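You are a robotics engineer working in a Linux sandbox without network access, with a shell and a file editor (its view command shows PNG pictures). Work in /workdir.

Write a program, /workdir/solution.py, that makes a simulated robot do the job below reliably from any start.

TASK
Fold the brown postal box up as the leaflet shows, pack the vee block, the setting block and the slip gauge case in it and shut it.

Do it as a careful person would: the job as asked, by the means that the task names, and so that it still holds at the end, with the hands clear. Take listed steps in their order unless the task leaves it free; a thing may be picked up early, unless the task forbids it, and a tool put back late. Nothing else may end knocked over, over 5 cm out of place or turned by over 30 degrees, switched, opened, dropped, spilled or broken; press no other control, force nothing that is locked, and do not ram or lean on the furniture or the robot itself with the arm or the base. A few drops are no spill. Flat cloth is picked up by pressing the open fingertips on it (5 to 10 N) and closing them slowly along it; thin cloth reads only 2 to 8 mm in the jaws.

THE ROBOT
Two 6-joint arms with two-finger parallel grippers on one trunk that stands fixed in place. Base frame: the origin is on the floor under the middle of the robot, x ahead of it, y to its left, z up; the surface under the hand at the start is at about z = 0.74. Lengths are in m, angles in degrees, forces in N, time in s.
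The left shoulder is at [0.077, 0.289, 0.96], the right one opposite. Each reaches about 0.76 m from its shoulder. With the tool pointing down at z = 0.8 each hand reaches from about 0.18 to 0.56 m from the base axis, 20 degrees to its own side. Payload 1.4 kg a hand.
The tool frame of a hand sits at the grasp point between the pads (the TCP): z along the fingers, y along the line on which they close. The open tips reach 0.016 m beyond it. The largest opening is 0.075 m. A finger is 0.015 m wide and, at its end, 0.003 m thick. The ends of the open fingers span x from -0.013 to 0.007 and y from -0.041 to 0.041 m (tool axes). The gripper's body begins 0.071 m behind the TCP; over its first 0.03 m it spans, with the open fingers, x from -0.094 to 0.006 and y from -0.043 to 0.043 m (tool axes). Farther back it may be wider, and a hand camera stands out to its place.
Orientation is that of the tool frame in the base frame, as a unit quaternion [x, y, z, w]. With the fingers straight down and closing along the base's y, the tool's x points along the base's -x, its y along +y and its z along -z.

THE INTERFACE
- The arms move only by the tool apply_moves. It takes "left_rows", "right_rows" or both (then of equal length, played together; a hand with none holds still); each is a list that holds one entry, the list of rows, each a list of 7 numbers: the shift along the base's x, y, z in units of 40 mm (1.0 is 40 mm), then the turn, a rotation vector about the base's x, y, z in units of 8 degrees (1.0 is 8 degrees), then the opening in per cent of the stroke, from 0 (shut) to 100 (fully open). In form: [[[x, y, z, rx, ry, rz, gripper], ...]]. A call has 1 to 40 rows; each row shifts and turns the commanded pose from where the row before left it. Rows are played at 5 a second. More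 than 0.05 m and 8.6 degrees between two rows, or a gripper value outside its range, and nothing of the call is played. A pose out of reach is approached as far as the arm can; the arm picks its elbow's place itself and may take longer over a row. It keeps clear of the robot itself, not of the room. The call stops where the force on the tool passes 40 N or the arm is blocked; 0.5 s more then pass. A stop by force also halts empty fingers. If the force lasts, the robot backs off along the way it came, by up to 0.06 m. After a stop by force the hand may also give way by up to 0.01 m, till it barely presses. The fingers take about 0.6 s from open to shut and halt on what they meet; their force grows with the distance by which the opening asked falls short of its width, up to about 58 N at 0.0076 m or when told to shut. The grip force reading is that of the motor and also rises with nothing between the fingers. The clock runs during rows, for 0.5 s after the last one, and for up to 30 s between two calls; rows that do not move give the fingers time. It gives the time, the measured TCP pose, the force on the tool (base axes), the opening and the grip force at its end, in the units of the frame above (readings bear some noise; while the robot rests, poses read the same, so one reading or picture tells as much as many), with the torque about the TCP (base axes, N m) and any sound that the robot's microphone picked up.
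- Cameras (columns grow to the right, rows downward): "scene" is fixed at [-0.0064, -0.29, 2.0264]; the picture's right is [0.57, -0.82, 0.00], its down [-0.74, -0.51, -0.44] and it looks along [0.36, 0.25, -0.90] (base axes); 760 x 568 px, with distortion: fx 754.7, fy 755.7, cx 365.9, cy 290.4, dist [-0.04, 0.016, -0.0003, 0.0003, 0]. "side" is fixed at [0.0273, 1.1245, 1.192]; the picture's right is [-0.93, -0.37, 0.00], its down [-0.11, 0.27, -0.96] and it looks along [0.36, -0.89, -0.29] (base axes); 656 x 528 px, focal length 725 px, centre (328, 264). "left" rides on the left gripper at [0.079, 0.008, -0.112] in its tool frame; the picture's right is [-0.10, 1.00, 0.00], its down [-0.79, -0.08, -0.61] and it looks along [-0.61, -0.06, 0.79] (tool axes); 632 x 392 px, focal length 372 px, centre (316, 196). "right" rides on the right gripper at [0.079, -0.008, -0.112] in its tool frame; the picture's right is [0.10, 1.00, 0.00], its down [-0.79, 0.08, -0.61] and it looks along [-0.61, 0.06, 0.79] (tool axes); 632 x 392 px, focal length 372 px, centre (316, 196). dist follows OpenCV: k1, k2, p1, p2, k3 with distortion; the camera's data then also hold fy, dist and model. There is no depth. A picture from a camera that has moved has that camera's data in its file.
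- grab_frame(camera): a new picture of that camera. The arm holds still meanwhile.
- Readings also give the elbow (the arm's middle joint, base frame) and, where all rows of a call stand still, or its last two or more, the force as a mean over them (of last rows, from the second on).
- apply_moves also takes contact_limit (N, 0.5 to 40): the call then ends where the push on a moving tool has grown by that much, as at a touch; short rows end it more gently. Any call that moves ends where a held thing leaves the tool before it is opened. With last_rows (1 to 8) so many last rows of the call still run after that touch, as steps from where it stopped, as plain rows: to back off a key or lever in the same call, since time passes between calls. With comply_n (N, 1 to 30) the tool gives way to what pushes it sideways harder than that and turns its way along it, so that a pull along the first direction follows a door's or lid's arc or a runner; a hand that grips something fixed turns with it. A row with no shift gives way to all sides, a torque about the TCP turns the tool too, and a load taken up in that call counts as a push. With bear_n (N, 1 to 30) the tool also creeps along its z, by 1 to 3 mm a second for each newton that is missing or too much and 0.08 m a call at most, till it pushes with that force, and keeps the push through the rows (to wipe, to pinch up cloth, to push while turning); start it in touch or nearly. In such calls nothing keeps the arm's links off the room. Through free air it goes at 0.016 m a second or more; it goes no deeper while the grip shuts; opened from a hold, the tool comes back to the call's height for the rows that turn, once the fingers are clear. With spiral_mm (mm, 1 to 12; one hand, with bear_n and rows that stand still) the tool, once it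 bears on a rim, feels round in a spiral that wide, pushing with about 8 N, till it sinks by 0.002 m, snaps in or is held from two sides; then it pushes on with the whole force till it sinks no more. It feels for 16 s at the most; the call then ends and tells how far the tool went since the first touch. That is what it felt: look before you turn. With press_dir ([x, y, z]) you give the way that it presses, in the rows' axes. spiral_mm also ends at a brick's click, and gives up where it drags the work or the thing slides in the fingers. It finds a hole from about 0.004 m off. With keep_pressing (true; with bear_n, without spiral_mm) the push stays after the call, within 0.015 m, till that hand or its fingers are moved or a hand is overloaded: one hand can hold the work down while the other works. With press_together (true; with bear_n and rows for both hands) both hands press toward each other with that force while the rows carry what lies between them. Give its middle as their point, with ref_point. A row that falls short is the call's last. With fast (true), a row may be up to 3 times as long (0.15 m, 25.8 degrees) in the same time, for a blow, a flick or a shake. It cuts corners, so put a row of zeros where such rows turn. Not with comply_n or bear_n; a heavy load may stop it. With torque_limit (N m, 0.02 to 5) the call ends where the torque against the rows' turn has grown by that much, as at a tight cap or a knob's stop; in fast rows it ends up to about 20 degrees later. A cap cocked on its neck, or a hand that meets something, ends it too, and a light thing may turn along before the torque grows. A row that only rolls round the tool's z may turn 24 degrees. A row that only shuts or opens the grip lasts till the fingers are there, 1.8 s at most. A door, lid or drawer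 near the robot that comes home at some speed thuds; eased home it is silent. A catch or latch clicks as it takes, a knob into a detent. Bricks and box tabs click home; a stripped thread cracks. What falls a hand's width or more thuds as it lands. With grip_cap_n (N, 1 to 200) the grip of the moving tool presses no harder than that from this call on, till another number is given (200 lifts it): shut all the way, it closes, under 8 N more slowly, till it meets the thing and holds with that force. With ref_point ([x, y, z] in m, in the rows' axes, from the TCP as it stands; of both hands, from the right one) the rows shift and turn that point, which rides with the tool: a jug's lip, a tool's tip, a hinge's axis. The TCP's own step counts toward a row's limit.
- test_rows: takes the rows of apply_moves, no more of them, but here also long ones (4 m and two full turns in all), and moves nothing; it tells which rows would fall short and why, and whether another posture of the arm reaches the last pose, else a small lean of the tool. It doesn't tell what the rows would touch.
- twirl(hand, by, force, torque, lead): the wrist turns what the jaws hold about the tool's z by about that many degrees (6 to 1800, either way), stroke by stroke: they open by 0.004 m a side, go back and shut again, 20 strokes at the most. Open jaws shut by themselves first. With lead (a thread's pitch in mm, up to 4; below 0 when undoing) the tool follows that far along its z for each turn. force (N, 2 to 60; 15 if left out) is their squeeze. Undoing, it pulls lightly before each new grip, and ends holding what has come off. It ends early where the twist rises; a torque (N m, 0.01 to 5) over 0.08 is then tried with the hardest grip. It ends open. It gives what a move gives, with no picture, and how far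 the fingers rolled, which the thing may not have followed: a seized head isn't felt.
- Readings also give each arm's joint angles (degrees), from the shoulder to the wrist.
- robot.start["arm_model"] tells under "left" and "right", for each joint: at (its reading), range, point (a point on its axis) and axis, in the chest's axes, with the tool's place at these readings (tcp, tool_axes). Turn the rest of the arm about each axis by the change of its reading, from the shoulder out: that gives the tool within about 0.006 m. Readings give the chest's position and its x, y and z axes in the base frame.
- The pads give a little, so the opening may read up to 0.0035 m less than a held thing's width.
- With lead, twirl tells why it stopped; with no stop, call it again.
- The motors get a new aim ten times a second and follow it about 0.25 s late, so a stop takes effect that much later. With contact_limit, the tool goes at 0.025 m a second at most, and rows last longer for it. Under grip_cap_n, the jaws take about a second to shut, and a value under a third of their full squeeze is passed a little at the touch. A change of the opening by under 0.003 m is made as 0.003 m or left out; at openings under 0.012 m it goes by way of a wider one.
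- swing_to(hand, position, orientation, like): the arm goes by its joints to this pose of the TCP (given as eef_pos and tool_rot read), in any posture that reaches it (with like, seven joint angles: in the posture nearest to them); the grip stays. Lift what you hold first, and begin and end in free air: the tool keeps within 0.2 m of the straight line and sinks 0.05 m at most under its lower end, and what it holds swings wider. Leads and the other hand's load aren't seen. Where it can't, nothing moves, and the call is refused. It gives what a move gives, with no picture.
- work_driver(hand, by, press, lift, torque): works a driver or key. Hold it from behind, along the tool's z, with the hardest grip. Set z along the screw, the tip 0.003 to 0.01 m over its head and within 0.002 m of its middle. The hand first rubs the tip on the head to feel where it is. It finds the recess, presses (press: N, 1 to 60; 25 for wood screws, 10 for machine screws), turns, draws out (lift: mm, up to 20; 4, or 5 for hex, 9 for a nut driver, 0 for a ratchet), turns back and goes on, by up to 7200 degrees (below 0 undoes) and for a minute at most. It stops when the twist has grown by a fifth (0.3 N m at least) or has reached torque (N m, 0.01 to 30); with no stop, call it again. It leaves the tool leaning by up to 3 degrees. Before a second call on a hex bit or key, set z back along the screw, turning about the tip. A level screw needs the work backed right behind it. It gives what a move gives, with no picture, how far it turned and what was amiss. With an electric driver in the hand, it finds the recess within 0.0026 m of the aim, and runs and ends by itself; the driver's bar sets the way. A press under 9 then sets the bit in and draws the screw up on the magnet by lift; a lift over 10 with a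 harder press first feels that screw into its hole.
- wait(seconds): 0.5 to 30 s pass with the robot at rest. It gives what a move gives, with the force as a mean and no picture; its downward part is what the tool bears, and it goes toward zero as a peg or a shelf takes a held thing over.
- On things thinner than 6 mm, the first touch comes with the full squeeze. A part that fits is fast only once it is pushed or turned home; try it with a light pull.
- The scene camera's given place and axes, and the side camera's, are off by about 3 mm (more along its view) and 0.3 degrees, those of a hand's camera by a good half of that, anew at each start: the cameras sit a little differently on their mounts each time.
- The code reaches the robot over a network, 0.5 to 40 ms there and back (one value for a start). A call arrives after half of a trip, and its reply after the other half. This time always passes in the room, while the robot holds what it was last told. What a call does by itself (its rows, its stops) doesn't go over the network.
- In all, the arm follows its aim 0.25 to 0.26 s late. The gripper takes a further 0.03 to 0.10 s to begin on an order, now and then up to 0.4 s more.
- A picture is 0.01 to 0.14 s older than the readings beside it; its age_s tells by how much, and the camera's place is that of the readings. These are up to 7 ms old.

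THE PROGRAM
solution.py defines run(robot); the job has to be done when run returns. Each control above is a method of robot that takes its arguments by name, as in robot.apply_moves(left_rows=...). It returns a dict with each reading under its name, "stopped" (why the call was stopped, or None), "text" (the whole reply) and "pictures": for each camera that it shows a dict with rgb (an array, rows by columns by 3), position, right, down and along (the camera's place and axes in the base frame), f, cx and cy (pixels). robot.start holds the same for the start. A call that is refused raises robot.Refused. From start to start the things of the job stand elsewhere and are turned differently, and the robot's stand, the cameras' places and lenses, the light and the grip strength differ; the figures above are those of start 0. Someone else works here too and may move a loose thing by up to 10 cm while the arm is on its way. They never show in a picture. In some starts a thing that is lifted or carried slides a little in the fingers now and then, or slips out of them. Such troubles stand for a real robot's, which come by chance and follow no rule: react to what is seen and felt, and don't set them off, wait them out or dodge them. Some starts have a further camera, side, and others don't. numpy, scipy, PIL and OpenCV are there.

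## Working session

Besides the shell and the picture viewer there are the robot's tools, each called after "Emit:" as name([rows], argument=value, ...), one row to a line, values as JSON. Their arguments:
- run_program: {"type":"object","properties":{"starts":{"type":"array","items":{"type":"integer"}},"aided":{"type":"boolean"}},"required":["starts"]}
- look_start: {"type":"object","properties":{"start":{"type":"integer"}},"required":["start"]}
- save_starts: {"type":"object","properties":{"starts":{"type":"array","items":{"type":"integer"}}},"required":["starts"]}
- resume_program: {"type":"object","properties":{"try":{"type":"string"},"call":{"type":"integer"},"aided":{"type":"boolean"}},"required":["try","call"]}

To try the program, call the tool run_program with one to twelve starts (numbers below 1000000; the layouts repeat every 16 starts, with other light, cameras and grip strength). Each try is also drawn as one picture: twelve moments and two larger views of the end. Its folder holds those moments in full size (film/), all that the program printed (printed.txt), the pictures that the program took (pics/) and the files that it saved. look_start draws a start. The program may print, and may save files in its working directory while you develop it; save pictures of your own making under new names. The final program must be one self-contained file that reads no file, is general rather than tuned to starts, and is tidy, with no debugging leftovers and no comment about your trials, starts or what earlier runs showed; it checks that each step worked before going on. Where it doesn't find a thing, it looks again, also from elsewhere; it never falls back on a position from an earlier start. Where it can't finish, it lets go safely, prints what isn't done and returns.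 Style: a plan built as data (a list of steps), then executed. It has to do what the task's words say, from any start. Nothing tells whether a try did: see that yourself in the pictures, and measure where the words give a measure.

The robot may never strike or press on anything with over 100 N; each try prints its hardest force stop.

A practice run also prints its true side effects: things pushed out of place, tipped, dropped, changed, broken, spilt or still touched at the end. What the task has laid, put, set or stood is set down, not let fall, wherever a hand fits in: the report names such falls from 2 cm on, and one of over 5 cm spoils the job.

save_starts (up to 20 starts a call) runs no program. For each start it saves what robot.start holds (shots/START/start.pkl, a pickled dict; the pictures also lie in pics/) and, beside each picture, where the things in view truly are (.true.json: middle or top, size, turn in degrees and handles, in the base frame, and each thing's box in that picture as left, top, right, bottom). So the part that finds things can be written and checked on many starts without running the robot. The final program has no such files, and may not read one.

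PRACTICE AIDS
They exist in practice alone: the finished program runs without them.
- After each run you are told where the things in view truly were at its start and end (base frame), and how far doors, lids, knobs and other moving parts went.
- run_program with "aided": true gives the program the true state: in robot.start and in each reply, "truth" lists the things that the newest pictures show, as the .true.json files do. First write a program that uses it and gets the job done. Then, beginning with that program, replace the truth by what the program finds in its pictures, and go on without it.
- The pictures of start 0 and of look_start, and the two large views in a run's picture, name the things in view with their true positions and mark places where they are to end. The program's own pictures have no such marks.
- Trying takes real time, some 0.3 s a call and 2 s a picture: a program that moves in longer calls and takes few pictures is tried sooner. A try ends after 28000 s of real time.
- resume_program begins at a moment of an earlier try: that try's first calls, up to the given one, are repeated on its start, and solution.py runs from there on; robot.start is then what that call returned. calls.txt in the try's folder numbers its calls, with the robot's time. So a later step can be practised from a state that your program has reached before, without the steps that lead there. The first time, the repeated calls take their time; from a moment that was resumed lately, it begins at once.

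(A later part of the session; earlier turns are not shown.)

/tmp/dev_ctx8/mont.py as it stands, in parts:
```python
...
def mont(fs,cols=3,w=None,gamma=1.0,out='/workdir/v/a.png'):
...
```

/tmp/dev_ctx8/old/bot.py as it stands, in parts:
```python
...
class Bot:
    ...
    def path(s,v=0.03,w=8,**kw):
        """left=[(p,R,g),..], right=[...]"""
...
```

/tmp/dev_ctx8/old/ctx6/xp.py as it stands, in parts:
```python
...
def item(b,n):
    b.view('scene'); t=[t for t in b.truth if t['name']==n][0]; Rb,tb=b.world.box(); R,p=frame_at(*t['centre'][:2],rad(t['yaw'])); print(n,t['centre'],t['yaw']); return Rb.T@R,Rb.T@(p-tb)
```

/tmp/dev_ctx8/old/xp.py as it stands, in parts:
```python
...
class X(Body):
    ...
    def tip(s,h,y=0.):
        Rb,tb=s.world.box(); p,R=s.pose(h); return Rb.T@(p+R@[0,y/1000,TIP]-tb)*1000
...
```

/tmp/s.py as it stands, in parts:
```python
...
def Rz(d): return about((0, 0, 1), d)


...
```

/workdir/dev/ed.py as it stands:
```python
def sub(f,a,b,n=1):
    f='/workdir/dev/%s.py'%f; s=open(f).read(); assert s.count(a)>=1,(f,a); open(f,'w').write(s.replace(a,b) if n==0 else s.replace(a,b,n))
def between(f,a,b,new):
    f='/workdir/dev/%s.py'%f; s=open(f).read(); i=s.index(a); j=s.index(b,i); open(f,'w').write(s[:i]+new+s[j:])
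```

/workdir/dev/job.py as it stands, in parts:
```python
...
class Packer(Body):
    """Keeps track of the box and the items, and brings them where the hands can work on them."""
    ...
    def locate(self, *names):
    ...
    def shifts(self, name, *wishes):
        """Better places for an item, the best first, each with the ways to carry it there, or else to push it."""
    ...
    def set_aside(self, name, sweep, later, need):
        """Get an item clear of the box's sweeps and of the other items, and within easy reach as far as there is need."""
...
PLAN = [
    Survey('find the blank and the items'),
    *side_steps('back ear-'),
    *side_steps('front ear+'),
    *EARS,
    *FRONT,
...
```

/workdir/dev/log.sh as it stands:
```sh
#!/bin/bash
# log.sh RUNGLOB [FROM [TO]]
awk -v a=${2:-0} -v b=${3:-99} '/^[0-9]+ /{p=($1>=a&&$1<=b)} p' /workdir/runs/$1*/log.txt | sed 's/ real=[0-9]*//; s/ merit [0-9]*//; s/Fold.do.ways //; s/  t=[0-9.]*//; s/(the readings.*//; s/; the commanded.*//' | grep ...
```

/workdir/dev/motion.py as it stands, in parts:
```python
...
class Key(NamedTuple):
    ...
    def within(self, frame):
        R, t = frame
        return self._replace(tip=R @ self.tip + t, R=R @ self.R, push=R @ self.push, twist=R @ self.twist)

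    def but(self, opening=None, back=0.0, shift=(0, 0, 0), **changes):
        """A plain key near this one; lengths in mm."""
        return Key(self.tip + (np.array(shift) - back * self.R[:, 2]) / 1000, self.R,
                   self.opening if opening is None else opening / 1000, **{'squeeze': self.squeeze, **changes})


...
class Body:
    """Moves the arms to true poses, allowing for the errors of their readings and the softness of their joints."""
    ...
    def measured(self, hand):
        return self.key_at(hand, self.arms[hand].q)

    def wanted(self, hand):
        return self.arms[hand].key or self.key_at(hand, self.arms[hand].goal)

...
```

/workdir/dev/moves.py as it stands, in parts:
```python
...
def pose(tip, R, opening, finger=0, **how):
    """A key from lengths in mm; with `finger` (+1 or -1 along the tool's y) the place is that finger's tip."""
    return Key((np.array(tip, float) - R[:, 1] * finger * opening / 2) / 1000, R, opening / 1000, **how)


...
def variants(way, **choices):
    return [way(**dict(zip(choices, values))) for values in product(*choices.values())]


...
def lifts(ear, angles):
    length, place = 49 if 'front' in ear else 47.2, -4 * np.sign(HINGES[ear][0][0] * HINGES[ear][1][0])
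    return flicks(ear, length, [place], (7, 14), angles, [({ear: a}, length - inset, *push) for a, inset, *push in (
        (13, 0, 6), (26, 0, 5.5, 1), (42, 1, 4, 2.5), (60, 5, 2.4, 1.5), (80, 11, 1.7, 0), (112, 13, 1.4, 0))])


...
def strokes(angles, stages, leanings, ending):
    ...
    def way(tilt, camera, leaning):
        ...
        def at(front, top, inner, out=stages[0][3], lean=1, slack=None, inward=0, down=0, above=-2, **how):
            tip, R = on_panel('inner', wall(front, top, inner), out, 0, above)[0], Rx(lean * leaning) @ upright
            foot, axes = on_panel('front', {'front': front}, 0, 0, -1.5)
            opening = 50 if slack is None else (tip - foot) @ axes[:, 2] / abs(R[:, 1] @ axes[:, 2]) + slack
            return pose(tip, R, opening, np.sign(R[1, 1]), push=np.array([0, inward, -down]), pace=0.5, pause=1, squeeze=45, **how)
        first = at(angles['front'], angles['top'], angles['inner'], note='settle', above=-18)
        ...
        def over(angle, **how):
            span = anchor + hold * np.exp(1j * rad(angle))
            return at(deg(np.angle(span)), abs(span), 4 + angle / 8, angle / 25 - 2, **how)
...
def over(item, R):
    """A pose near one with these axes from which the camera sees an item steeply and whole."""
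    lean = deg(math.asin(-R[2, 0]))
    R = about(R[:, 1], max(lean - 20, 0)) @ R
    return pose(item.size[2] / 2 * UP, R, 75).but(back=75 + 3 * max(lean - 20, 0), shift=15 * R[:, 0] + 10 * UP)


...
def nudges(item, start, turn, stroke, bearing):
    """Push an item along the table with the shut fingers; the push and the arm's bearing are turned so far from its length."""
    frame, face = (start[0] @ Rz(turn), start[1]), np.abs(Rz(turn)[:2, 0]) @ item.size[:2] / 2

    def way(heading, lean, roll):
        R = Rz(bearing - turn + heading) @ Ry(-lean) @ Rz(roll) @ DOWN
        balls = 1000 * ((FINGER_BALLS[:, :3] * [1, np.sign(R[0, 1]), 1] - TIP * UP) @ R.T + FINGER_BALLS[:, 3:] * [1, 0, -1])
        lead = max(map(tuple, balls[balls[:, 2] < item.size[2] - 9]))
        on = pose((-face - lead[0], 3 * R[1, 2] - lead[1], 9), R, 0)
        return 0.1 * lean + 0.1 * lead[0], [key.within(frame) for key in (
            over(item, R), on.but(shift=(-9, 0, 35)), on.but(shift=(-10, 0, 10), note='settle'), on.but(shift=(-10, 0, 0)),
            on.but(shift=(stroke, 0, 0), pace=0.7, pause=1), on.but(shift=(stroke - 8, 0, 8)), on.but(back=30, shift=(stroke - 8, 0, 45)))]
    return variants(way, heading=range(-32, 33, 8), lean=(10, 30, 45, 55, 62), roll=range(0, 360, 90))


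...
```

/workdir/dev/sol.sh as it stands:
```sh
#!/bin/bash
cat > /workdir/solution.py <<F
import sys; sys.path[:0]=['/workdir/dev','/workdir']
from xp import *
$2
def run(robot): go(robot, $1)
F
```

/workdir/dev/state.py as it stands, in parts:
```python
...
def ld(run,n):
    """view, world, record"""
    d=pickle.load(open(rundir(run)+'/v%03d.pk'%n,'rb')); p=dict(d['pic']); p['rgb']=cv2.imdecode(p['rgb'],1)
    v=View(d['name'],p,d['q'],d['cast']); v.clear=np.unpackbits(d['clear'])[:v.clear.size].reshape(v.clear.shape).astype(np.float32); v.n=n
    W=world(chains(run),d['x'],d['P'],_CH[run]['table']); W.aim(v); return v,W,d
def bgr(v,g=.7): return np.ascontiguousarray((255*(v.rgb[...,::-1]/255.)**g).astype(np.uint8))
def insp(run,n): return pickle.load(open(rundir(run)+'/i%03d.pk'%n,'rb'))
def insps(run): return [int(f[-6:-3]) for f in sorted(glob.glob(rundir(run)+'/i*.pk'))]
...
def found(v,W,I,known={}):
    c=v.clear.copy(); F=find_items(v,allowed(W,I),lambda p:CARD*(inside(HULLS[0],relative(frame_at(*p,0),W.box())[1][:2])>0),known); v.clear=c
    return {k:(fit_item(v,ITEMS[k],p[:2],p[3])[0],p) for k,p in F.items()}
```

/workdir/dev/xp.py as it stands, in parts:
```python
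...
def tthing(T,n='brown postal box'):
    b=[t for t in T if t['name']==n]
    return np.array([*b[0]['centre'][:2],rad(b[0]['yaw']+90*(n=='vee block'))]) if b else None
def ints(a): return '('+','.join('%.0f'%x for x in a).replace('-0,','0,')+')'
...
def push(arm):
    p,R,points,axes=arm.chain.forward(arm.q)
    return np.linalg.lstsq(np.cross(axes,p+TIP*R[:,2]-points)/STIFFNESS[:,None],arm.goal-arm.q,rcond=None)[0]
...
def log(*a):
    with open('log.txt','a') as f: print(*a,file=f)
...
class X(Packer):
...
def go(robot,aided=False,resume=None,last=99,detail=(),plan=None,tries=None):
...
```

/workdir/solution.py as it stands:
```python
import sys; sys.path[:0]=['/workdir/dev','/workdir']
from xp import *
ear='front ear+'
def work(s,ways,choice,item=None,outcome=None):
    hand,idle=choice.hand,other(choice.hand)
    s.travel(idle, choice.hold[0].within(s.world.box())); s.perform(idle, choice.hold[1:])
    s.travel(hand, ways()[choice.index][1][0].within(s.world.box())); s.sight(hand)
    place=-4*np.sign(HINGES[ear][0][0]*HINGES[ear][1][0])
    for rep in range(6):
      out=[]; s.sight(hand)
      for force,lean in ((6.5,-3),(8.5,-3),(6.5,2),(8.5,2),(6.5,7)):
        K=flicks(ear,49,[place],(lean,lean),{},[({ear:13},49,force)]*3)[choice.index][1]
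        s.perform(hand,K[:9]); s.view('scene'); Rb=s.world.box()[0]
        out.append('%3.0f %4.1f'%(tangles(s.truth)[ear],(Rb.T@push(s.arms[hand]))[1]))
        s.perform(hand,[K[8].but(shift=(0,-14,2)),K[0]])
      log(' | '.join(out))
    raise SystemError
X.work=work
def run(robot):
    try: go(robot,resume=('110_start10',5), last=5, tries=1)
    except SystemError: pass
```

Emit:
resume_program(try="110_start10", call=95, aided=true)

```text
start 10: the program ran to its end; ended at 504 s after 219 calls; force stops 0; side effects: post box back is still touched; picture: runs/121_start10/film.png
truly, at the start (base frame, m): brown postal box middle [0.454, 0.24, 0.741], turned -18.0 degrees; vee block middle [0.722, 0.026, 0.752], turned 140.0 degrees; brown postal box inside top [0.455, 0.242, 0.743], turned -18.0 degrees; setting block middle [0.466, -0.09, 0.75], turned 66.0 degrees; slip gauge case middle [0.558, 0.012, 0.751], turned 5.0 degrees; brown postal box left front ear middle [0.33, 0.184, 0.741], turned to 0.0 degrees (shut 90.0, open 0.0); brown postal box left side middle [0.358, 0.271, 0.741], turned to 0.0 degrees (shut 90.0, open 0.0); brown postal box front wall middle [0.426, 0.154, 0.741], turned to -0.0 degrees (shut 90.0, open 0.0); brown postal box wall top middle [0.419, 0.132, 0.741], turned to 0.0 degrees (shut 90.0, open 0.0); brown postal box left back ear middle [0.387, 0.357, 0.741], turned to 0.0 degrees (shut 90.0, open 0.0); brown postal box inner wall middle [0.412, 0.112, 0.741], turned to 0.0 degrees (shut 90.0, open 0.0); brown postal box back wall middle [0.482, 0.326, 0.741], turned to -0.0 degrees (shut 90.0, open 0.0); brown postal box right front ear middle [0.521, 0.122, 0.741], turned to 0.0 degrees (shut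 90.0, open 0.0); brown postal box right side middle [0.55, 0.209, 0.741], turned to 0.0 degrees (shut 90.0, open 0.0); brown postal box left lid wing middle [0.423, 0.438, 0.741], turned to 0.0 degrees (shut 90.0, open 0.0); brown postal box lid middle [0.509, 0.408, 0.741], turned to 0.0 degrees (shut 90.0, open 0.0)
truly, at the end (base frame, m): brown postal box middle [0.389, 0.136, 0.741], turned -53.0 degrees; vee block middle [0.722, 0.026, 0.752], turned 140.0 degrees; brown postal box inside top [0.39, 0.137, 0.743], turned -53.0 degrees; setting block middle [0.466, -0.09, 0.75], turned 66.0 degrees; slip gauge case middle [0.558, 0.012, 0.751], turned 5.0 degrees; brown postal box right back ear middle [0.521, 0.109, 0.742], turned to 1.4 degrees (shut 90.0, open 0.0); brown postal box right front ear middle [0.387, 0.009, 0.763], turned to 67.1 degrees (shut 90.0, open 0.0); brown postal box back wall middle [0.462, 0.19, 0.741], turned to 0.0 degrees (shut 90.0, open 0.0); brown postal box right lid wing middle [0.587, 0.169, 0.742], turned to 0.0 degrees (shut 90.0, open 0.0); brown postal box right side middle [0.449, 0.055, 0.742], turned to 0.2 degrees (shut 90.0, open 0.0); brown postal box lid middle [0.53, 0.241, 0.742], turned to 0.2 degrees (shut 90.0, open 0.0); brown postal box front wall middle [0.316, 0.081, 0.742], turned to -0.0 degrees (shut 90.0, open 0.0); brown postal box wall top middle [0.298, 0.068, 0.742], turned to 0.0 degrees (shut 90.0, open 0.0); brown postal box inner wall middle [0.281, 0.055, 0.742], turned to 0.0 degrees (shut 90.0, open 0.0); brown postal box left back ear middle [0.409, 0.259, 0.76], turned to -12.8 degrees (shut 90.0, open 0.0); brown postal box left side middle [0.34, 0.201, 0.761], turned to 88.0 degrees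 (shut 90.0, open 0.0)
truly, parts that move: brown postal box left front ear turns from 90 (shut) to 0 (open) degrees: 0 at the start, -34 to 0 on the way, -34 at the end; brown postal box left side turns from 90 (shut) to 0 (open) degrees: 0 at the start, 0 to 91.1 on the way, 88 at the end; brown postal box front wall turns from 90 (shut) to 0 (open) degrees: -0 at the start, -0.1 to 0.1 on the way, -0 at the end; brown postal box wall top turns from 90 (shut) to 0 (open) degrees: 0 at the start, 0 to 0 on the way, 0 at the end; brown postal box left back ear turns from 90 (shut) to 0 (open) degrees: 0 at the start, -12.9 to 0 on the way, -12.8 at the end; brown postal box inner wall turns from 90 (shut) to 0 (open) degrees: 0 at the start, 0 to 0 on the way, 0 at the end; brown postal box back wall turns from 90 (shut) to 0 (open) degrees: -0 at the start, -0 to 7.3 on the way, 0 at the end; brown postal box right front ear turns from 90 (shut) to 0 (open) degrees: 0 at the start, 0 to 132.2 on the way, 67.1 at the end
```

```bash
cd /workdir && cat runs/$(ls runs | tail -1)/log.txt
```

```text
5 lift the front ear+  t=181.9 call=95 real=0
    sight v41 corr (3,7,2)
 -0 -0.0 |   0 -0.1 |  17  6.6 |  91  5.8 |  94  1.6
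 81  0.8 |  82  2.4 |  79  1.3 | 132  1.4 | 117  1.7
 83  1.6 |  84  2.3 | 105  1.2 | 127  2.9 | 117  1.8
 88  1.4 |  84  2.6 | 111  1.1 | 127  2.8 | 122  1.2
101  1.8 |  84  2.4 | 116  2.0 |  97  2.6 | 119  2.4
 99  1.8 | 120  2.8 | 106  2.6 | 129  2.4 | 121  1.8
```

```bash
cd /workdir && python3 - <<'E'
import sys; sys.path[:0]=['dev']
from ed import *
sub('moves',"[place], (7, 14), angles","[place], (4.5, 2, 8), angles")
sub('moves',"(13, 0, 6), (26, 0, 5.5, 1)","(13, 0, 6.5), (26, 0, 5.5, 1)")
E
dev/sol.sh "resume=('110_start10',5), last=5, tries=2" "
ear='front ear+'
PLAN[5]=PLAN[5]._replace(ways=lambda a: lifts(ear,a) if a[ear]>10 else flicks(ear,49,[0],(4.5,),a,[({ear:x},49,*p) for x,*p in ((13,6.5),(26,5.5,1),(42,4,2.5),(50,3,2.5))]))"
```

```text
(no output)
```

Emit:
resume_program(try="110_start10", call=95, aided=true)

```text
start 10: the program ran to its end; ended at 246 s after 30 calls; force stops 0; side effects: none; picture: runs/122_start10/film.png
truly, at the start (base frame, m): brown postal box middle [0.454, 0.24, 0.741], turned -18.0 degrees; vee block middle [0.722, 0.026, 0.752], turned 140.0 degrees; brown postal box inside top [0.455, 0.242, 0.743], turned -18.0 degrees; setting block middle [0.466, -0.09, 0.75], turned 66.0 degrees; slip gauge case middle [0.558, 0.012, 0.751], turned 5.0 degrees; brown postal box left front ear middle [0.33, 0.184, 0.741], turned to 0.0 degrees (shut 90.0, open 0.0); brown postal box left side middle [0.358, 0.271, 0.741], turned to 0.0 degrees (shut 90.0, open 0.0); brown postal box front wall middle [0.426, 0.154, 0.741], turned to -0.0 degrees (shut 90.0, open 0.0); brown postal box wall top middle [0.419, 0.132, 0.741], turned to 0.0 degrees (shut 90.0, open 0.0); brown postal box left back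 ear middle [0.387, 0.357, 0.741], turned to 0.0 degrees (shut 90.0, open 0.0); brown postal box inner wall middle [0.412, 0.112, 0.741], turned to 0.0 degrees (shut 90.0, open 0.0); brown postal box back wall middle [0.482, 0.326, 0.741], turned to -0.0 degrees (shut 90.0, open 0.0); brown postal box right front ear middle [0.521, 0.122, 0.741], turned to 0.0 degrees (shut 90.0, open 0.0); brown postal box right side middle [0.55, 0.209, 0.741], turned to 0.0 degrees (shut 90.0, open 0.0); brown postal box left lid wing middle [0.423, 0.438, 0.741], turned to 0.0 degrees (shut 90.0, open 0.0); brown postal box lid middle [0.509, 0.408, 0.741], turned to 0.0 degrees (shut 90.0, open 0.0)
truly, at the end (base frame, m): brown postal box middle [0.389, 0.135, 0.742], turned -53.0 degrees; vee block middle [0.722, 0.026, 0.752], turned 140.0 degrees; brown postal box inside top [0.39, 0.136, 0.743], turned -53.0 degrees; setting block middle [0.466, -0.09, 0.75], turned 66.0 degrees; slip gauge case middle [0.558, 0.012, 0.751], turned 5.0 degrees; brown postal box left back ear middle [0.409, 0.258, 0.76], turned to -12.5 degrees (shut 90.0, open 0.0); brown postal box left side middle [0.34, 0.201, 0.761], turned to 88.1 degrees (shut 90.0, open 0.0); brown postal box left lid wing middle [0.478, 0.315, 0.742], turned to 0.0 degrees (shut 90.0, open 0.0); brown postal box left front ear middle [0.262, 0.16, 0.76], turned to -34.0 degrees (shut 90.0, open 0.0); brown postal box back wall middle [0.462, 0.19, 0.742], turned to -0.0 degrees (shut 90.0, open 0.0); brown postal box lid middle [0.531, 0.241, 0.742], turned to 0.1 degrees (shut 90.0, open 0.0); brown postal box lid flap middle [0.596, 0.289, 0.742], turned to 0.0 degrees (shut 90.0, open 0.0); brown postal box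 front wall middle [0.316, 0.081, 0.742], turned to 0.1 degrees (shut 90.0, open 0.0); brown postal box right front ear middle [0.384, 0.006, 0.761], turned to 56.0 degrees (shut 90.0, open 0.0); brown postal box wall top middle [0.298, 0.068, 0.742], turned to -0.0 degrees (shut 90.0, open 0.0); brown postal box inner wall middle [0.281, 0.055, 0.742], turned to -0.0 degrees (shut 90.0, open 0.0)
truly, parts that move: brown postal box left front ear turns from 90 (shut) to 0 (open) degrees: 0 at the start, -34 to 0 on the way, -34 at the end; brown postal box left side turns from 90 (shut) to 0 (open) degrees: 0 at the start, 0 to 88.1 on the way, 88.1 at the end; brown postal box front wall turns from 90 (shut) to 0 (open) degrees: -0 at the start, -0 to 0.1 on the way, 0.1 at the end; brown postal box wall top turns from 90 (shut) to 0 (open) degrees: 0 at the start, 0 to 0 on the way, -0 at the end; brown postal box left back ear turns from 90 (shut) to 0 (open) degrees: 0 at the start, -12.5 to 0 on the way, -12.5 at the end; brown postal box inner wall turns from 90 (shut) to 0 (open) degrees: 0 at the start, 0 to 0 on the way, -0 at the end; brown postal box back wall turns from 90 (shut) to 0 (open) degrees: -0 at the start, -0 to -0 on the way, -0 at the end; brown postal box right front ear turns from 90 (shut) to 0 (open) degrees: 0 at the start, 0 to 56 on the way, 56 at the end
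left: []
```

```bash
cd /workdir && dev/log.sh $(ls runs | tail -1); dev/log.sh 110_start11 25 25;  dev/log.sh 110_start8 25 25; grep -n -A14 '^class Item\|^ITEMS' dev/model.py dev/finding.py dev/core.py | cut -d- -f3- | head -50; cat dev/state.py
```

```text
5 lift the front ear+ call=95
  right room 17 (joints 17) #7 (383,143,-54)
    sight v41 corr (3,6,2)
    => i42 box(0,1,0) fe+=17 peak 26
5 lift the front ear+ call=112
  right room 15 (joints 17) #23 (384,143,-54)
    sight v45 corr (1,6,1)
    => i46 box(0,0,0) fe+=56 peak 24
LEFT [] t=246
25 pack the vee block call=386
  move_box.by_grip left room 32 (box) #14 (406,98,27)
    => i141 box(1,1,1) peak 7 | err w-+21
  Pack.do.ways right vee block room 21 (box) #32 (401,70,-13)
    sight v145 corr (3,-1,1)
pack the vee block: the fingers did not close on the item
    => i146 box(0,0,-0) peak 6 | err w-+21
25 pack the vee block call=407
  Pack.do.ways right vee block room 21 (box) #32 (401,70,-13)
    sight v150 corr (3,-2,1)
    => i151 box(0,0,-0) peak 12 | err w-+21
    lies at (36,-26,-179) v154
25 pack the vee block call=453
  move_box.by_grip left room 32 (box) #14 (414,95,27)
    => i155 box(1,-2,1) peak 7
  Pack.do.ways right vee block room 18 (joints) #40 (400,108,-13)
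pack the vee block: the fingers did not close on the item
    => i160 box(0,1,0) peak 8
25 pack the vee block call=475
  Pack.do.ways right vee block room 17 (joints) #40 (400,109,-13)
    sight v164 corr (0,-4,1)
    => i165 box(0,0,0) peak 12
    lies at (33,-27,-178) v168
dev/model.py:39:class Item(NamedTuple):
    """A thing to pack: its size (mm), weight (N), colour, how light it is, its place in the box and its groove (mm)."""
    size: tuple
    weight: float
    colour: str
    shade: int
    slot: tuple
    groove: tuple = ()

    def bounds(self):
        return np.array(self.size) * [[-0.0005, -0.0005, 0], [0.0005, 0.0005, 0.001]]

    def corners(self):
        return np.array(list(product(*self.bounds().T)))


20), ((-14, 25), (0, 10), (14, 25))),
         'setting block': Item((60, 40, 20), 3.0, 'steel', 1, (-31, -20)),
         'slip gauge case': Item((72, 44, 22), 1.5, 'wood', 0, (0, 37))}
LEAFLET = np.array([[-0.21, 0, -0.02], [0.21, 0.3, 0]])
LEAFLET_LEAN = 60


def on_blank(points):
    points = np.array(points, float) / 1000
    return np.concatenate([points, np.full(points.shape[:-1] + (1,), CARD / 2)], -1)


HINGES = {name: (on_blank(PANELS[name][1]).mean(0), unit(np.diff(on_blank(PANELS[name][1]), axis=0)[0]))
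          for name in CREASES}

"""load a saved state offline"""
import sys,os; os.environ['OPENBLAS_NUM_THREADS']='1'; sys.path[:0]=['/workdir','/workdir/dev']
from xp import *
import util,glob
class _R:
    Refused=Exception
    def __init__(s): s.start=util.start(15)
def load(run,i):
    b=X(_R()); b.__dict__.update(pickle.load(open(rundir(run)+'/state_%02d.pk'%i,'rb'))); return b
from mont import mont
def rundir(run):
    if isinstance(run,tuple): return '/workdir/runs/%03d_start%d'%run
    return run if isinstance(run,str) else glob.glob('/workdir/runs/%03d_*'%run)[0]
_CH={}
def chains(run):
    if run not in _CH: _CH[run]=pickle.load(open(sorted(glob.glob(rundir(run)+'/i*.pk'))[0],'rb'))
    return _CH[run]['chains']
def ld(run,n):
    """view, world, record"""
    d=pickle.load(open(rundir(run)+'/v%03d.pk'%n,'rb')); p=dict(d['pic']); p['rgb']=cv2.imdecode(p['rgb'],1)
    v=View(d['name'],p,d['q'],d['cast']); v.clear=np.unpackbits(d['clear'])[:v.clear.size].reshape(v.clear.shape).astype(np.float32); v.n=n
    W=world(chains(run),d['x'],d['P'],_CH[run]['table']); W.aim(v); return v,W,d
def bgr(v,g=.7): return np.ascontiguousarray((255*(v.rgb[...,::-1]/255.)**g).astype(np.uint8))
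def insp(run,n): return pickle.load(open(rundir(run)+'/i%03d.pk'%n,'rb'))
def insps(run): return [int(f[-6:-3]) for f in sorted(glob.glob(rundir(run)+'/i*.pk'))]
def crop(v,W,x,size=(420,300),im=None):
    p=v.project(np.vstack(slabs(x[:3],dict(zip(CREASES,deg(x[3:]))))))
    c=(p.min(0)+p.max(0))/2; s=max((p.max(0)-p.min(0))/size)*1.1
    M=np.array([[1/s,0,size[0]/2-c[0]/s],[0,1/s,size[1]/2-c[1]/s]])
    return cv2.warpAffine(bgr(v) if im is None else im,M,size,flags=cv2.INTER_CUBIC)
def tray(v,x,im=None,size=(630,400),names=('base','side+','side-','front')):
    S=slabs(x[:3],dict(zip(CREASES,deg(x[3:]))))
    p=v.project(np.vstack([S[NAMES.index(n)] for n in names]))
    c=(p.min(0)+p.max(0))/2; s=max((p.max(0)-p.min(0))/size)*1.25
    M=np.array([[1/s,0,size[0]/2-c[0]/s],[0,1/s,size[1]/2-c[1]/s]])
    return cv2.warpAffine(bgr(v) if im is None else im,M,size,flags=cv2.INTER_CUBIC),M

def allowed(W,I):
    def f(place):
        if I['leaflet']:
            R,t,bounds=I['leaflet']
            if block_gaps(bounds,(np.r_[place,TABLE_Z]+np.linspace(0,.25,11)[:,None]*UP-t)@R).min()<.025: return False
        return inside(W.table,place)>0
    return f
def found(v,W,I,known={}):
    c=v.clear.copy(); F=find_items(v,allowed(W,I),lambda p:CARD*(inside(HULLS[0],relative(frame_at(*p,0),W.box())[1][:2])>0),known); v.clear=c
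    return {k:(fit_item(v,ITEMS[k],p[:2],p[3])[0],p) for k,p in F.items()}
```

```bash
cd /workdir && grep -n "^ITEMS" dev/model.py; ls runs/110_start11 | grep -v '\.pk' ; sed -n '396,402p' runs/110_start11/calls.txt | cut -c1-200; cat > /tmp/a.py <<'E'
import sys; sys.path[:0]=['/workdir/dev']
from state import *
ims=[]
for run,ns in (((110,11),(145,150)),((110,8),(159,164))):
  for n in ns:
    v,W,d=ld(run,n); ims.append(bgr(v)); print(run,n,tthing(d['truth'],'vee block')*[1000,1000,57.3], {k:(round(a,2),p[:3]*[1000,1000,57.3]) for k,(a,p) in found(v,W,insp(run,insps(run)[-1])).items() if k[0]=='v'})
mont(ims,2)
E
python3 /tmp/a.py
```

```text
65:ITEMS = {'vee block': Item((45, 40, 25), 2.5, 'steel', -1, (38, -20), ((-14, 25), (0, 10), (14, 25))),
calls.txt
film
film.png
log.txt
pics
printed.txt
solution.py
396 897.0 s grab_frame
397 900.0 s apply_moves
398 900.0 s grab_frame
399 901.3 s apply_moves
400 903.0 s apply_moves
401 903.9 s apply_moves
402 906.8 s apply_moves
(110, 11) 145 [ 430. -222.  192.] {'vee block': (np.float64(0.98), array([ 433.5, -215.9,   12.9]))}
(110, 11) 150 [ 492. -278.  194.] {'vee block': (np.float64(0.98), array([ 494.8, -273. ,   14.3]))}
(110, 8) 159 [ 559. -173.  194.] {'vee block': (np.float64(0.97), array([ 560.3, -170.7,   14.3]))}
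(110, 8) 164 [ 594. -227.  193.] {'vee block': (np.float64(0.95), array([ 596.3, -224.8,   12.9]))}
```

View /workdir/v/a.png

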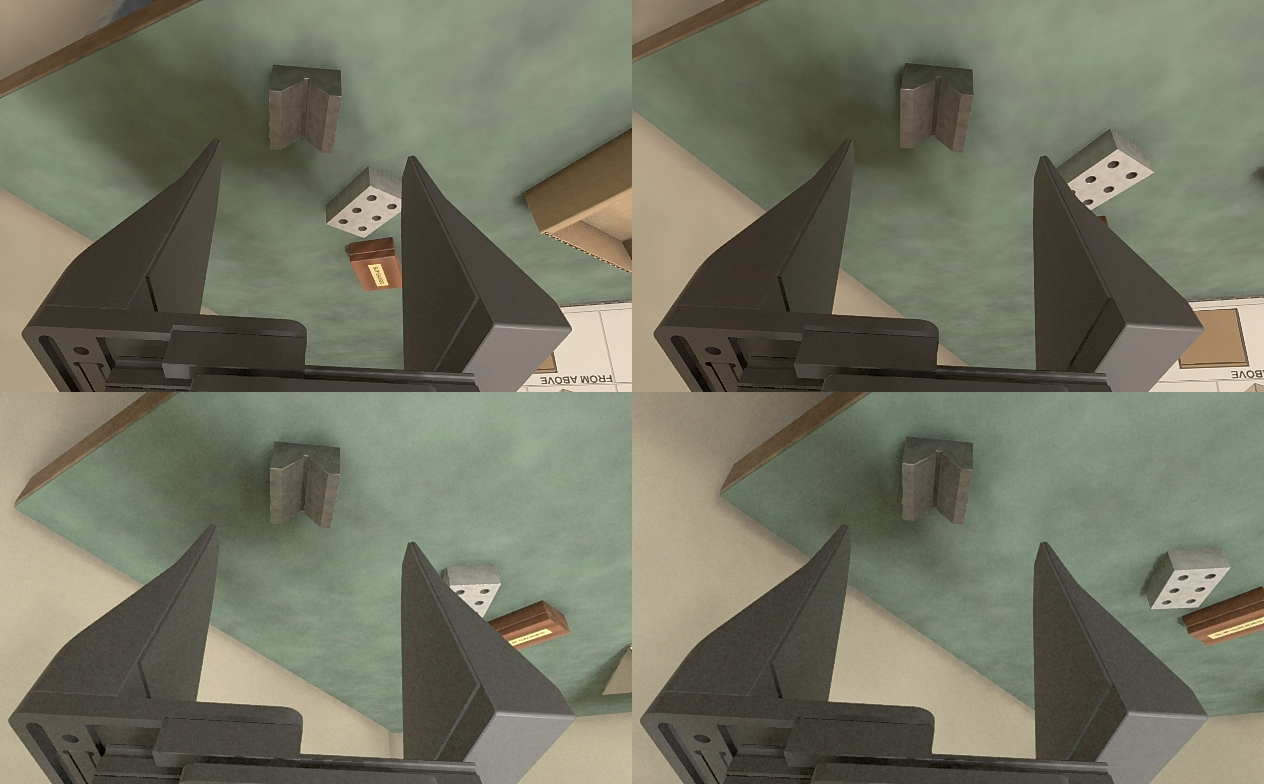

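```bash
cd /workdir && python3 - <<'E'
import sys; sys.path[:0]=['dev']
from ed import *
between('moves',"        return 0.1 * lean + 0.1 * lead[0]","    return variants(way, heading=range(-32","""        return 0.1 * lean + 0.1 * lead[0], [key.within(frame) for key in (
            over(item, R), on.but(shift=(-9, 0, 35)), on.but(shift=(-10, 0, 10), note='settle'), on.but(shift=(-10, 0, 0)), on,
            *[on.but(shift=(way, 0, 0), push=drag, pace=0.6, pause=1) for way in (4, stroke)],
            on.but(shift=(stroke - 8, 0, 4)), on.but(back=30, shift=(stroke - 8, 0, 45)))]
""")
sub('moves',"""np.abs(Rz(turn)[:2, 0]) @ item.size[:2] / 2
""","""np.abs(Rz(turn)[:2, 0]) @ item.size[:2] / 2
    drag = np.array([0.5 * item.weight, 0, 0])
""")
sub('moves',"on.but(shift=(way, 0, 0), push=drag, pace=0.6, pause=1) for way in","on.but(shift=(by, 0, 0), push=drag, pace=0.6, pause=1) for by in")
E
cat > solution.py <<'E'
import sys; sys.path[:0]=['/workdir/dev','/workdir']
from xp import *
def follow(s,hand,keys):
    for k in keys:
        a=s.wanted(hand); n=4 if math.dist(a.tip,k.tip)>.03 and k.push.any() else 1
        for f in np.arange(1,n+1)/n:
            Body.follow(s,hand,[k._replace(tip=a.tip+f*(k.tip-a.tip))])
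            if k.tip[2]<.76: log('  ',ints(s.wanted(hand).tip*1000),'d',ints((s.measured(hand).tip-s.wanted(hand).tip)*1000),'F',push(s.arms[hand]).round(1),k.push.round(1),ints(tthing(s.truth,s.item)*[1000,1000,57]))
X.follow=follow
X.shifts=lambda s,*a: (x for x in Packer.shifts(s,*a) if 'push' in str(x[1]) and x[1].args[1]>60)
class P(Pack):
    def do(self,p): p.item=self.name; p.locate(self.name); p.set_aside(self.name,[p.pose()],[p.pose()],45)
def run(robot): go(robot,resume=('110_start8',1),plan=[PLAN[0],PLAN[1]._replace(needs=lambda a:True),P(PLAN[26].what,'setting block',())],tries=1)
E
```

```text
(no output)
```

Emit:
resume_program(try="110_start8", call=25, aided=true)

```text
start 8: the program ran to its end; ended at 61 s after 23 calls; force stops 0; side effects: none; picture: runs/123_start8/film.png
truly, at the start (base frame, m): brown postal box middle [0.4, 0.185, 0.741], turned 11.0 degrees; vee block middle [0.441, -0.069, 0.752], turned -178.0 degrees; brown postal box inside top [0.4, 0.187, 0.743], turned 11.0 degrees; setting block middle [0.628, 0.003, 0.75], turned -154.0 degrees; slip gauge case middle [0.62, 0.161, 0.751], turned 163.0 degrees; brown postal box left side middle [0.301, 0.166, 0.741], turned to 0.0 degrees (shut 90.0, open 0.0); brown postal box left back ear middle [0.284, 0.255, 0.741], turned to 0.0 degrees (shut 90.0, open 0.0); brown postal box back wall middle [0.383, 0.274, 0.741], turned to -0.0 degrees (shut 90.0, open 0.0); brown postal box left front ear middle [0.318, 0.076, 0.741], turned to 0.0 degrees (shut 90.0, open 0.0); brown postal box front wall middle [0.417, 0.096, 0.741], turned to -0.0 degrees (shut 90.0, open 0.0); brown postal box left lid wing middle [0.277, 0.344, 0.741], turned to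 0.0 degrees (shut 90.0, open 0.0); brown postal box lid middle [0.367, 0.358, 0.741], turned to 0.0 degrees (shut 90.0, open 0.0); brown postal box wall top middle [0.421, 0.074, 0.741], turned to 0.0 degrees (shut 90.0, open 0.0); brown postal box right side middle [0.499, 0.204, 0.741], turned to 0.0 degrees (shut 90.0, open 0.0); brown postal box inner wall middle [0.425, 0.052, 0.741], turned to 0.0 degrees (shut 90.0, open 0.0); brown postal box right back ear middle [0.482, 0.292, 0.741], turned to 0.0 degrees (shut 90.0, open 0.0)
truly, at the end (base frame, m): brown postal box middle [0.4, 0.185, 0.741], turned 11.0 degrees; vee block middle [0.441, -0.069, 0.752], turned -178.0 degrees; brown postal box inside top [0.4, 0.187, 0.743], turned 11.0 degrees; setting block middle [0.581, -0.025, 0.75], turned -176.0 degrees; slip gauge case middle [0.62, 0.161, 0.751], turned 163.0 degrees; brown postal box left lid wing middle [0.277, 0.344, 0.741], turned to 0.0 degrees (shut 90.0, open 0.0); brown postal box lid flap middle [0.352, 0.438, 0.741], turned to 0.0 degrees (shut 90.0, open 0.0); brown postal box lid middle [0.367, 0.358, 0.741], turned to 0.0 degrees (shut 90.0, open 0.0); brown postal box left back ear middle [0.284, 0.255, 0.741], turned to 0.0 degrees (shut 90.0, open 0.0); brown postal box back wall middle [0.383, 0.274, 0.741], turned to -0.0 degrees (shut 90.0, open 0.0); brown postal box right lid wing middle [0.456, 0.378, 0.741], turned to 0.0 degrees (shut 90.0, open 0.0); brown postal box right back ear middle [0.482, 0.292, 0.741], turned to 0.0 degrees (shut 90.0, open 0.0); box leaflet middle [0.582, 0.471, 0.873], turned -46.0 degrees; brown postal box left side middle [0.301, 0.166, 0.741], turned to 0.0 degrees (shut 90.0, open 0.0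); brown postal box right side middle [0.499, 0.204, 0.741], turned to 0.0 degrees (shut 90.0, open 0.0); brown postal box left front ear middle [0.318, 0.076, 0.741], turned to 0.0 degrees (shut 90.0, open 0.0)
truly, parts that move: brown postal box left side turns from 90 (shut) to 0 (open) degrees: 0 at the start, 0 to 0 on the way, 0 at the end; brown postal box left back ear turns from 90 (shut) to 0 (open) degrees: 0 at the start, 0 to 0 on the way, 0 at the end; brown postal box back wall turns from 90 (shut) to 0 (open) degrees: -0 at the start, -0 to -0 on the way, -0 at the end; brown postal box left front ear turns from 90 (shut) to 0 (open) degrees: 0 at the start, 0 to 0 on the way, 0 at the end; brown postal box front wall turns from 90 (shut) to 0 (open) degrees: -0 at the start, -0 to -0 on the way, -0 at the end; brown postal box left lid wing turns from 90 (shut) to 0 (open) degrees: 0 at the start, 0 to 0 on the way, 0 at the end; brown postal box lid turns from 90 (shut) to 0 (open) degrees: 0 at the start, 0 to 0 on the way, 0 at the end; brown postal box wall top turns from 90 (shut) to 0 (open) degrees: 0 at the start, 0 to 0 on the way, 0 at the end
left: ['pack the setting block']
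```

```bash
cd /workdir && cat runs/$(ls runs | tail -1)/log.txt
```

```text
26 pack the setting block  t=31.4 call=25 real=0
  shifts.by_push left setting block room 24 merit 110 (joints) #11 (399,189,11)
    sight v16 corr (1,-4,0)
   (680,43,759) d (-3,2,-8) F [-0.5 -0.1  0.9] [0. 0. 0.] (628,3,-153)
   (680,43,749) d (2,-1,4) F [ 0.4  0.1 -0.2] [0. 0. 0.] (628,3,-153)
   (672,37,749) d (4,2,2) F [-1.7 -0.2  0.4] [0. 0. 0.] (627,3,-153)
   (669,34,749) d (3,-2,3) F [-2.3 -0.6  0.3] [-1.1 -1.   0. ] (625,0,-154)
   (649,17,749) d (5,-3,8) F [-1.1 -1.2 -1. ] [-1.1 -1.   0. ] (613,-8,-158)
   (628,0,749) d (6,-3,12) F [-1.  -1.2 -1.5] [-1.1 -1.   0. ] (601,-16,-162)
   (608,-17,749) d (8,-5,15) F [-1.2 -1.1 -2.1] [-1.1 -1.   0. ] (586,-23,-171)
   (588,-34,749) d (6,-9,15) F [-0.8 -0.6 -2.4] [-1.1 -1.   0. ] (581,-26,-176)
   (594,-29,753) d (4,-4,12) F [ 0.7 -0.3 -2.2] [0. 0. 0.] (581,-25,-176)
     (195,110) (631,3,25) -> (581,-25,-176)
LEFT ['pack the setting block'] t=61 real=47
```

```bash
cd /workdir && python3 - <<'E'
import sys; sys.path[:0]=['dev']
from ed import *
sub('moves',"""    drag = np.array([0.5 * item.weight, 0, 0])
""","")
sub('moves',"""- lead[1], 9), R, 0)
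""","""- lead[1], 9), R, 0)
        drag = item.weight * (np.array([0.4, 0, 0]) + np.array([0.6, 0, -1.7]) * max(-R[0, 2], 0))
""")
E
```

```text
(no output)
```

Emit:
resume_program(try="110_start8", call=25, aided=true)

```text
start 8: the program ran to its end; ended at 62 s after 23 calls; force stops 0; side effects: none; picture: runs/124_start8/film.png
truly, at the start (base frame, m): brown postal box middle [0.4, 0.185, 0.741], turned 11.0 degrees; vee block middle [0.441, -0.069, 0.752], turned -178.0 degrees; brown postal box inside top [0.4, 0.187, 0.743], turned 11.0 degrees; setting block middle [0.628, 0.003, 0.75], turned -154.0 degrees; slip gauge case middle [0.62, 0.161, 0.751], turned 163.0 degrees; brown postal box left side middle [0.301, 0.166, 0.741], turned to 0.0 degrees (shut 90.0, open 0.0); brown postal box left back ear middle [0.284, 0.255, 0.741], turned to 0.0 degrees (shut 90.0, open 0.0); brown postal box back wall middle [0.383, 0.274, 0.741], turned to -0.0 degrees (shut 90.0, open 0.0); brown postal box left front ear middle [0.318, 0.076, 0.741], turned to 0.0 degrees (shut 90.0, open 0.0); brown postal box front wall middle [0.417, 0.096, 0.741], turned to -0.0 degrees (shut 90.0, open 0.0); brown postal box left lid wing middle [0.277, 0.344, 0.741], turned to 0.0 degrees (shut 90.0, open 0.0); brown postal box lid middle [0.367, 0.358, 0.741], turned to 0.0 degrees (shut 90.0, open 0.0); brown postal box wall top middle [0.421, 0.074, 0.741], turned to 0.0 degrees (shut 90.0, open 0.0); brown postal box right side middle [0.499, 0.204, 0.741], turned to 0.0 degrees (shut 90.0, open 0.0); brown postal box inner wall middle [0.425, 0.052, 0.741], turned to 0.0 degrees (shut 90.0, open 0.0); brown postal box right back ear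 middle [0.482, 0.292, 0.741], turned to 0.0 degrees (shut 90.0, open 0.0)
truly, at the end (base frame, m): brown postal box middle [0.4, 0.185, 0.741], turned 11.0 degrees; vee block middle [0.441, -0.069, 0.752], turned -178.0 degrees; brown postal box inside top [0.4, 0.187, 0.743], turned 11.0 degrees; setting block middle [0.561, -0.051, 0.75], turned -163.0 degrees; slip gauge case middle [0.62, 0.161, 0.751], turned 163.0 degrees; brown postal box left lid wing middle [0.277, 0.344, 0.741], turned to 0.0 degrees (shut 90.0, open 0.0); brown postal box lid middle [0.367, 0.358, 0.741], turned to 0.0 degrees (shut 90.0, open 0.0); brown postal box lid flap middle [0.352, 0.438, 0.741], turned to 0.0 degrees (shut 90.0, open 0.0); brown postal box left back ear middle [0.284, 0.255, 0.741], turned to 0.0 degrees (shut 90.0, open 0.0); brown postal box back wall middle [0.383, 0.274, 0.741], turned to -0.0 degrees (shut 90.0, open 0.0); brown postal box right lid wing middle [0.456, 0.378, 0.741], turned to 0.0 degrees (shut 90.0, open 0.0); brown postal box right back ear middle [0.482, 0.292, 0.741], turned to 0.0 degrees (shut 90.0, open 0.0); box leaflet middle [0.582, 0.471, 0.873], turned -46.0 degrees; brown postal box left side middle [0.301, 0.166, 0.741], turned to 0.0 degrees (shut 90.0, open 0.0); brown postal box right side middle [0.499, 0.204, 0.741], turned to 0.0 degrees (shut 90.0, open 0.0); brown postal box left front ear middle [0.318, 0.076, 0.741], turned to 0.0 degrees (shut 90.0, open 0.0)
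truly, parts that move: brown postal box left side turns from 90 (shut) to 0 (open) degrees: 0 at the start, 0 to 0 on the way, 0 at the end; brown postal box left back ear turns from 90 (shut) to 0 (open) degrees: 0 at the start, 0 to 0 on the way, 0 at the end; brown postal box back wall turns from 90 (shut) to 0 (open) degrees: -0 at the start, -0 to -0 on the way, -0 at the end; brown postal box left front ear turns from 90 (shut) to 0 (open) degrees: 0 at the start, 0 to 0 on the way, 0 at the end; brown postal box front wall turns from 90 (shut) to 0 (open) degrees: -0 at the start, -0 to -0 on the way, -0 at the end; brown postal box left lid wing turns from 90 (shut) to 0 (open) degrees: 0 at the start, 0 to 0 on the way, 0 at the end; brown postal box lid turns from 90 (shut) to 0 (open) degrees: 0 at the start, 0 to 0 on the way, 0 at the end; brown postal box wall top turns from 90 (shut) to 0 (open) degrees: 0 at the start, 0 to 0 on the way, 0 at the end
left: ['pack the setting block']
```

```bash
cd /workdir && cat runs/$(ls runs | tail -1)/log.txt
```

```text
26 pack the setting block  t=31.4 call=25 real=0
  shifts.by_push left setting block room 24 merit 110 (joints) #11 (399,189,11)
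    sight v16 corr (1,-5,0)
   (679,43,759) d (-4,2,-7) F [ 0.6 -0.4  0.6] [0. 0. 0.] (628,3,-153)
   (679,43,749) d (-1,1,-1) F [ 0.  -0.2 -0. ] [0. 0. 0.] (628,3,-153)
   (672,36,749) d (4,3,2) F [-1.7 -0.2  0.5] [0. 0. 0.] (628,3,-153)
   (669,34,749) d (5,2,-2) F [-4.  -1.5 -0.9] [-1.6 -1.4 -2.6] (627,2,-153)
   (648,17,749) d (1,-5,2) F [-1.2 -0.9 -2.7] [-1.6 -1.4 -2.6] (606,-19,-154)
   (628,-1,749) d (2,-2,5) F [-1.3 -1.4 -3.4] [-1.6 -1.4 -2.6] (592,-29,-155)
   (608,-18,749) d (5,-3,8) F [-1.4 -1.5 -3.8] [-1.6 -1.4 -2.6] (577,-40,-159)
   (588,-35,749) d (6,-2,10) F [-1.4 -1.7 -4.1] [-1.6 -1.4 -2.6] (561,-51,-162)
   (594,-30,753) d (5,-1,11) F [ 0.3 -0.6 -1.7] [0. 0. 0.] (561,-51,-162)
     (195,110) (631,2,25) -> (561,-51,-163)
LEFT ['pack the setting block'] t=62 real=46
```

```bash
cd /workdir && python3 - <<'E'
import sys; sys.path[:0]=['dev']
from ed import *
sub('moves',"[0.6, 0, -1.7]","[0.7, 0, -2.2]")
sub('moves',"push=np.array([0, inward, -down]), pace=0.5,","push=np.array([0, inward, -down]), pace=0.5 if down < 8 else 0.22,")
E
dev/sol.sh "resume=('110_start2',16), last=16, tries=2, detail=('roll',)" "FINE+=['front','top','inner']
import moves
S=moves.strokes
moves.strokes=lambda a,st,l,e: S(a,st if a['top']+a['inner']>87 else [(*x[:3],27.5,*x[4:]) for x in st],l,e)"
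```

```text
(no output)
```

Emit:
resume_program(try="110_start2", call=271, aided=true)

```text
start 2: the program ran to its end; ended at 690 s after 43 calls; force stops 0; side effects: none; picture: runs/125_start2/film.png
truly, at the start (base frame, m): brown postal box middle [0.536, 0.079, 0.741], turned 134.0 degrees; vee block middle [0.641, -0.194, 0.752], turned 4.0 degrees; brown postal box inside top [0.535, 0.078, 0.743], turned 134.0 degrees; setting block middle [0.576, -0.113, 0.75], turned 121.0 degrees; slip gauge case middle [0.718, -0.002, 0.751], turned 96.0 degrees; brown postal box right back ear middle [0.402, 0.088, 0.741], turned to 0.0 degrees (shut 90.0, open 0.0); brown postal box lid flap middle [0.352, -0.101, 0.741], turned to -0.0 degrees (shut 90.0, open 0.0); brown postal box right lid wing middle [0.345, 0.019, 0.741], turned to 0.0 degrees (shut 90.0, open 0.0); brown postal box right side middle [0.466, 0.151, 0.741], turned to 0.0 degrees (shut 90.0, open 0.0); brown postal box lid middle [0.41, -0.044, 0.741], turned to -0.0 degrees (shut 90.0, open 0.0); brown postal box left lid wing middle [0.472, -0.111, 0.741], turned to 0.0 degrees (shut 90.0, open 0.0); brown postal box back wall middle [0.471, 0.016, 0.741], turned to -0.0 degrees (shut 90.0, open 0.0); brown postal box right front ear middle [0.532, 0.215, 0.741], turned to -0.0 degrees (shut 90.0, open 0.0); brown postal box left back ear middle [0.542, -0.056, 0.741], turned to 0.0 degrees (shut 90.0, open 0.0); brown postal box front wall middle [0.601, 0.142, 0.741], turned to -0.0 degrees (shut 90.0, open 0.0); brown postal box wall top middle [0.617, 0.158, 0.741], turned to -0.0 degrees (shut 90.0, open 0.0)
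truly, at the end (base frame, m): brown postal box middle [0.411, 0.066, 0.742], turned 24.0 degrees; vee block middle [0.641, -0.194, 0.752], turned 4.0 degrees; brown postal box inside top [0.411, 0.067, 0.743], turned 24.0 degrees; setting block middle [0.576, -0.113, 0.75], turned 121.0 degrees; slip gauge case middle [0.718, -0.002, 0.751], turned 96.0 degrees; brown postal box lid flap middle [0.308, 0.302, 0.741], turned to 0.0 degrees (shut 90.0, open 0.0); brown postal box right lid wing middle [0.423, 0.266, 0.742], turned to 0.0 degrees (shut 90.0, open 0.0); brown postal box lid middle [0.341, 0.227, 0.741], turned to -0.0 degrees (shut 90.0, open 0.0); brown postal box left lid wing middle [0.256, 0.193, 0.742], turned to 0.0 degrees (shut 90.0, open 0.0); brown postal box back wall middle [0.375, 0.149, 0.742], turned to -0.0 degrees (shut 90.0, open 0.0); brown postal box right back ear middle [0.438, 0.155, 0.76], turned to 83.8 degrees (shut 90.0, open 0.0); brown postal box left back ear middle [0.328, 0.107, 0.76], turned to 82.7 degrees (shut 90.0, open 0.0); brown postal box left front ear middle [0.386, -0.02, 0.76], turned to 89.5 degrees (shut 90.0, open 0.0); brown postal box wall top middle [0.439, 0.003, 0.78], turned to 79.3 degrees (shut 90.0, open 0.0); brown postal box front wall middle [0.44, 0.0, 0.761], turned to 89.3 degrees (shut 90.0, open 0.0); brown postal box left side middle [0.337, 0.033, 0.761], turned to 90.3 degrees (shut 90.0, open 0.0)
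truly, parts that move: brown postal box right back ear turns from 90 (shut) to 0 (open) degrees: 0 at the start, 0 to 83.8 on the way, 83.8 at the end; brown postal box lid flap turns from 90 (shut) to 0 (open) degrees: -0 at the start, -0 to -0 on the way, 0 at the end; brown postal box right lid wing turns from 90 (shut) to 0 (open) degrees: 0 at the start, 0 to 0 on the way, 0 at the end; brown postal box right side turns from 90 (shut) to 0 (open) degrees: 0 at the start, 0 to 90 on the way, 89.7 at the end; brown postal box lid turns from 90 (shut) to 0 (open) degrees: -0 at the start, -0 to -0 on the way, -0 at the end; brown postal box left lid wing turns from 90 (shut) to 0 (open) degrees: 0 at the start, 0 to 0 on the way, 0 at the end; brown postal box back wall turns from 90 (shut) to 0 (open) degrees: -0 at the start, -0 to -0 on the way, -0 at the end; brown postal box right front ear turns from 90 (shut) to 0 (open) degrees: -0 at the start, -0 to 92.3 on the way, 89.5 at the end
left: []
```

```bash
cd /workdir && dev/log.sh $(ls runs | tail -1) | sed 's/ box([^)]*)//' | grep -v ') l d('
```

```text
16 roll the inner wall over call=271
  right room 16 (box 23) #6 (405,69,24)
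   (-8,-133,87) r d(1,-1,-2) F(0,0,0) g50  51.4 53.2 25.1 (-690,675)
   (0,-110,55) r d(-4,-1,-4) F(0,0,1) g50  51.4 53.2 25.1 (-690,675)
   (0,-76,27) r d(-4,-1,-3) F(0,0,-2) g50 fe+=92 68.9 82.1 33.9 (-409,371)
   (0,-70,31) r d(-4,3,-2) F(0,0,-2) g35 fe+=88 71.7 81.1 35.3 (-393,354)
   (0,-62,29) r d(-4,1,-3) F(0,3,-3) g32 fe-=89 84.5 85.3 36.6 (-340,235)
   (0,-58,26) r d(-4,0,-5) F(0,2,-2) g33 fe+=90 90.6 88.4 37.0 (-332,171)
   (0,-59,21) r d(-4,-1,-5) F(0,1,-3) g31  90.0 96.4 39.6 (-380,112)
   (0,-61,17) r d(-4,-3,-6) F(0,-1,-3) g28  89.8 97.5 47.8 (-429,72)
   (0,-64,16) r d(-4,0,-6) F(0,-1,-4) g26  89.8 97.8 51.9 (-454,56)
   (0,-68,9) r d(-4,-3,3) F(0,0,0) g10  89.6 70.1 107.3 (-635,35)
   (0,-68,9) r d(-3,-3,4) F(1,0,0) g9  90.0 70.3 109.9 (-653,34)
   (0,-68,9) r d(-4,-3,2) F(1,0,-1) g9  89.9 70.9 109.2 (-652,33)
   (0,-68,9) r d(-4,-3,2) F(1,0,-1) g8  90.1 70.7 109.6 (-654,33)
   (0,-68,9) r d(-4,-3,3) F(1,1,-2) g13  89.6 70.1 107.5 (-636,35)
   (0,-68,27) r d(-1,-2,-1) F(0,0,0) g13  89.6 70.1 107.5 (-636,35)
   (0,-68,27) r d(-1,-3,-1) F(0,0,0) g10  89.7 69.9 107.6 (-635,35)
  TEXT heard: click, click
   (0,-68,9) r d(-4,-3,-9) F(0,0,-13) g9  89.8 80.1 100.4 (-652,23)
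   (0,-68,9) r d(-2,-3,-4) F(0,0,-2) g9  89.7 80.1 100.4 (-652,23)
   (0,-68,9) r d(5,-2,1) F(-1,1,-0) g13  89.3 79.9 98.9 (-641,24)
   (0,-68,27) r d(0,-3,-2) F(0,1,0) g13  89.3 79.9 98.9 (-641,24)
   (0,-68,27) r d(0,-3,-1) F(0,1,0) g9  90.1 79.5 101.0 (-652,23)
   (0,-68,9) r d(-5,-2,6) F(2,1,-25) g9 R(-1,-1,28)  90.3 79.5 101.0 (-652,23)
   (0,-68,9) r d(0,-3,15) F(2,1,-8) g9  90.3 79.5 101.0 (-652,23)
   (0,-68,9) r d(12,1,17) F(0,1,-5) g30  89.3 79.3 99.5 (-641,24)
   (-12,-68,66) r d(-1,-2,-2) F(0,1,0) g30  89.3 79.3 99.5 (-641,24)
    => i105 fe+=90 fr=89 tp=79 in=100 peak 28 | err tp+11 in-9
LEFT [] t=690
```

```bash
cd /workdir && dev/sol.sh "resume=('110_start2',16), last=16, tries=1, detail=('roll',)" "FINE+=['front','top','inner']
def station(s,y,j,h=0):
    s.world.x[:17]=s.state(top=41,inner=59); return j(s.world.box())
X.station=station"
```

```text
(no output)
```

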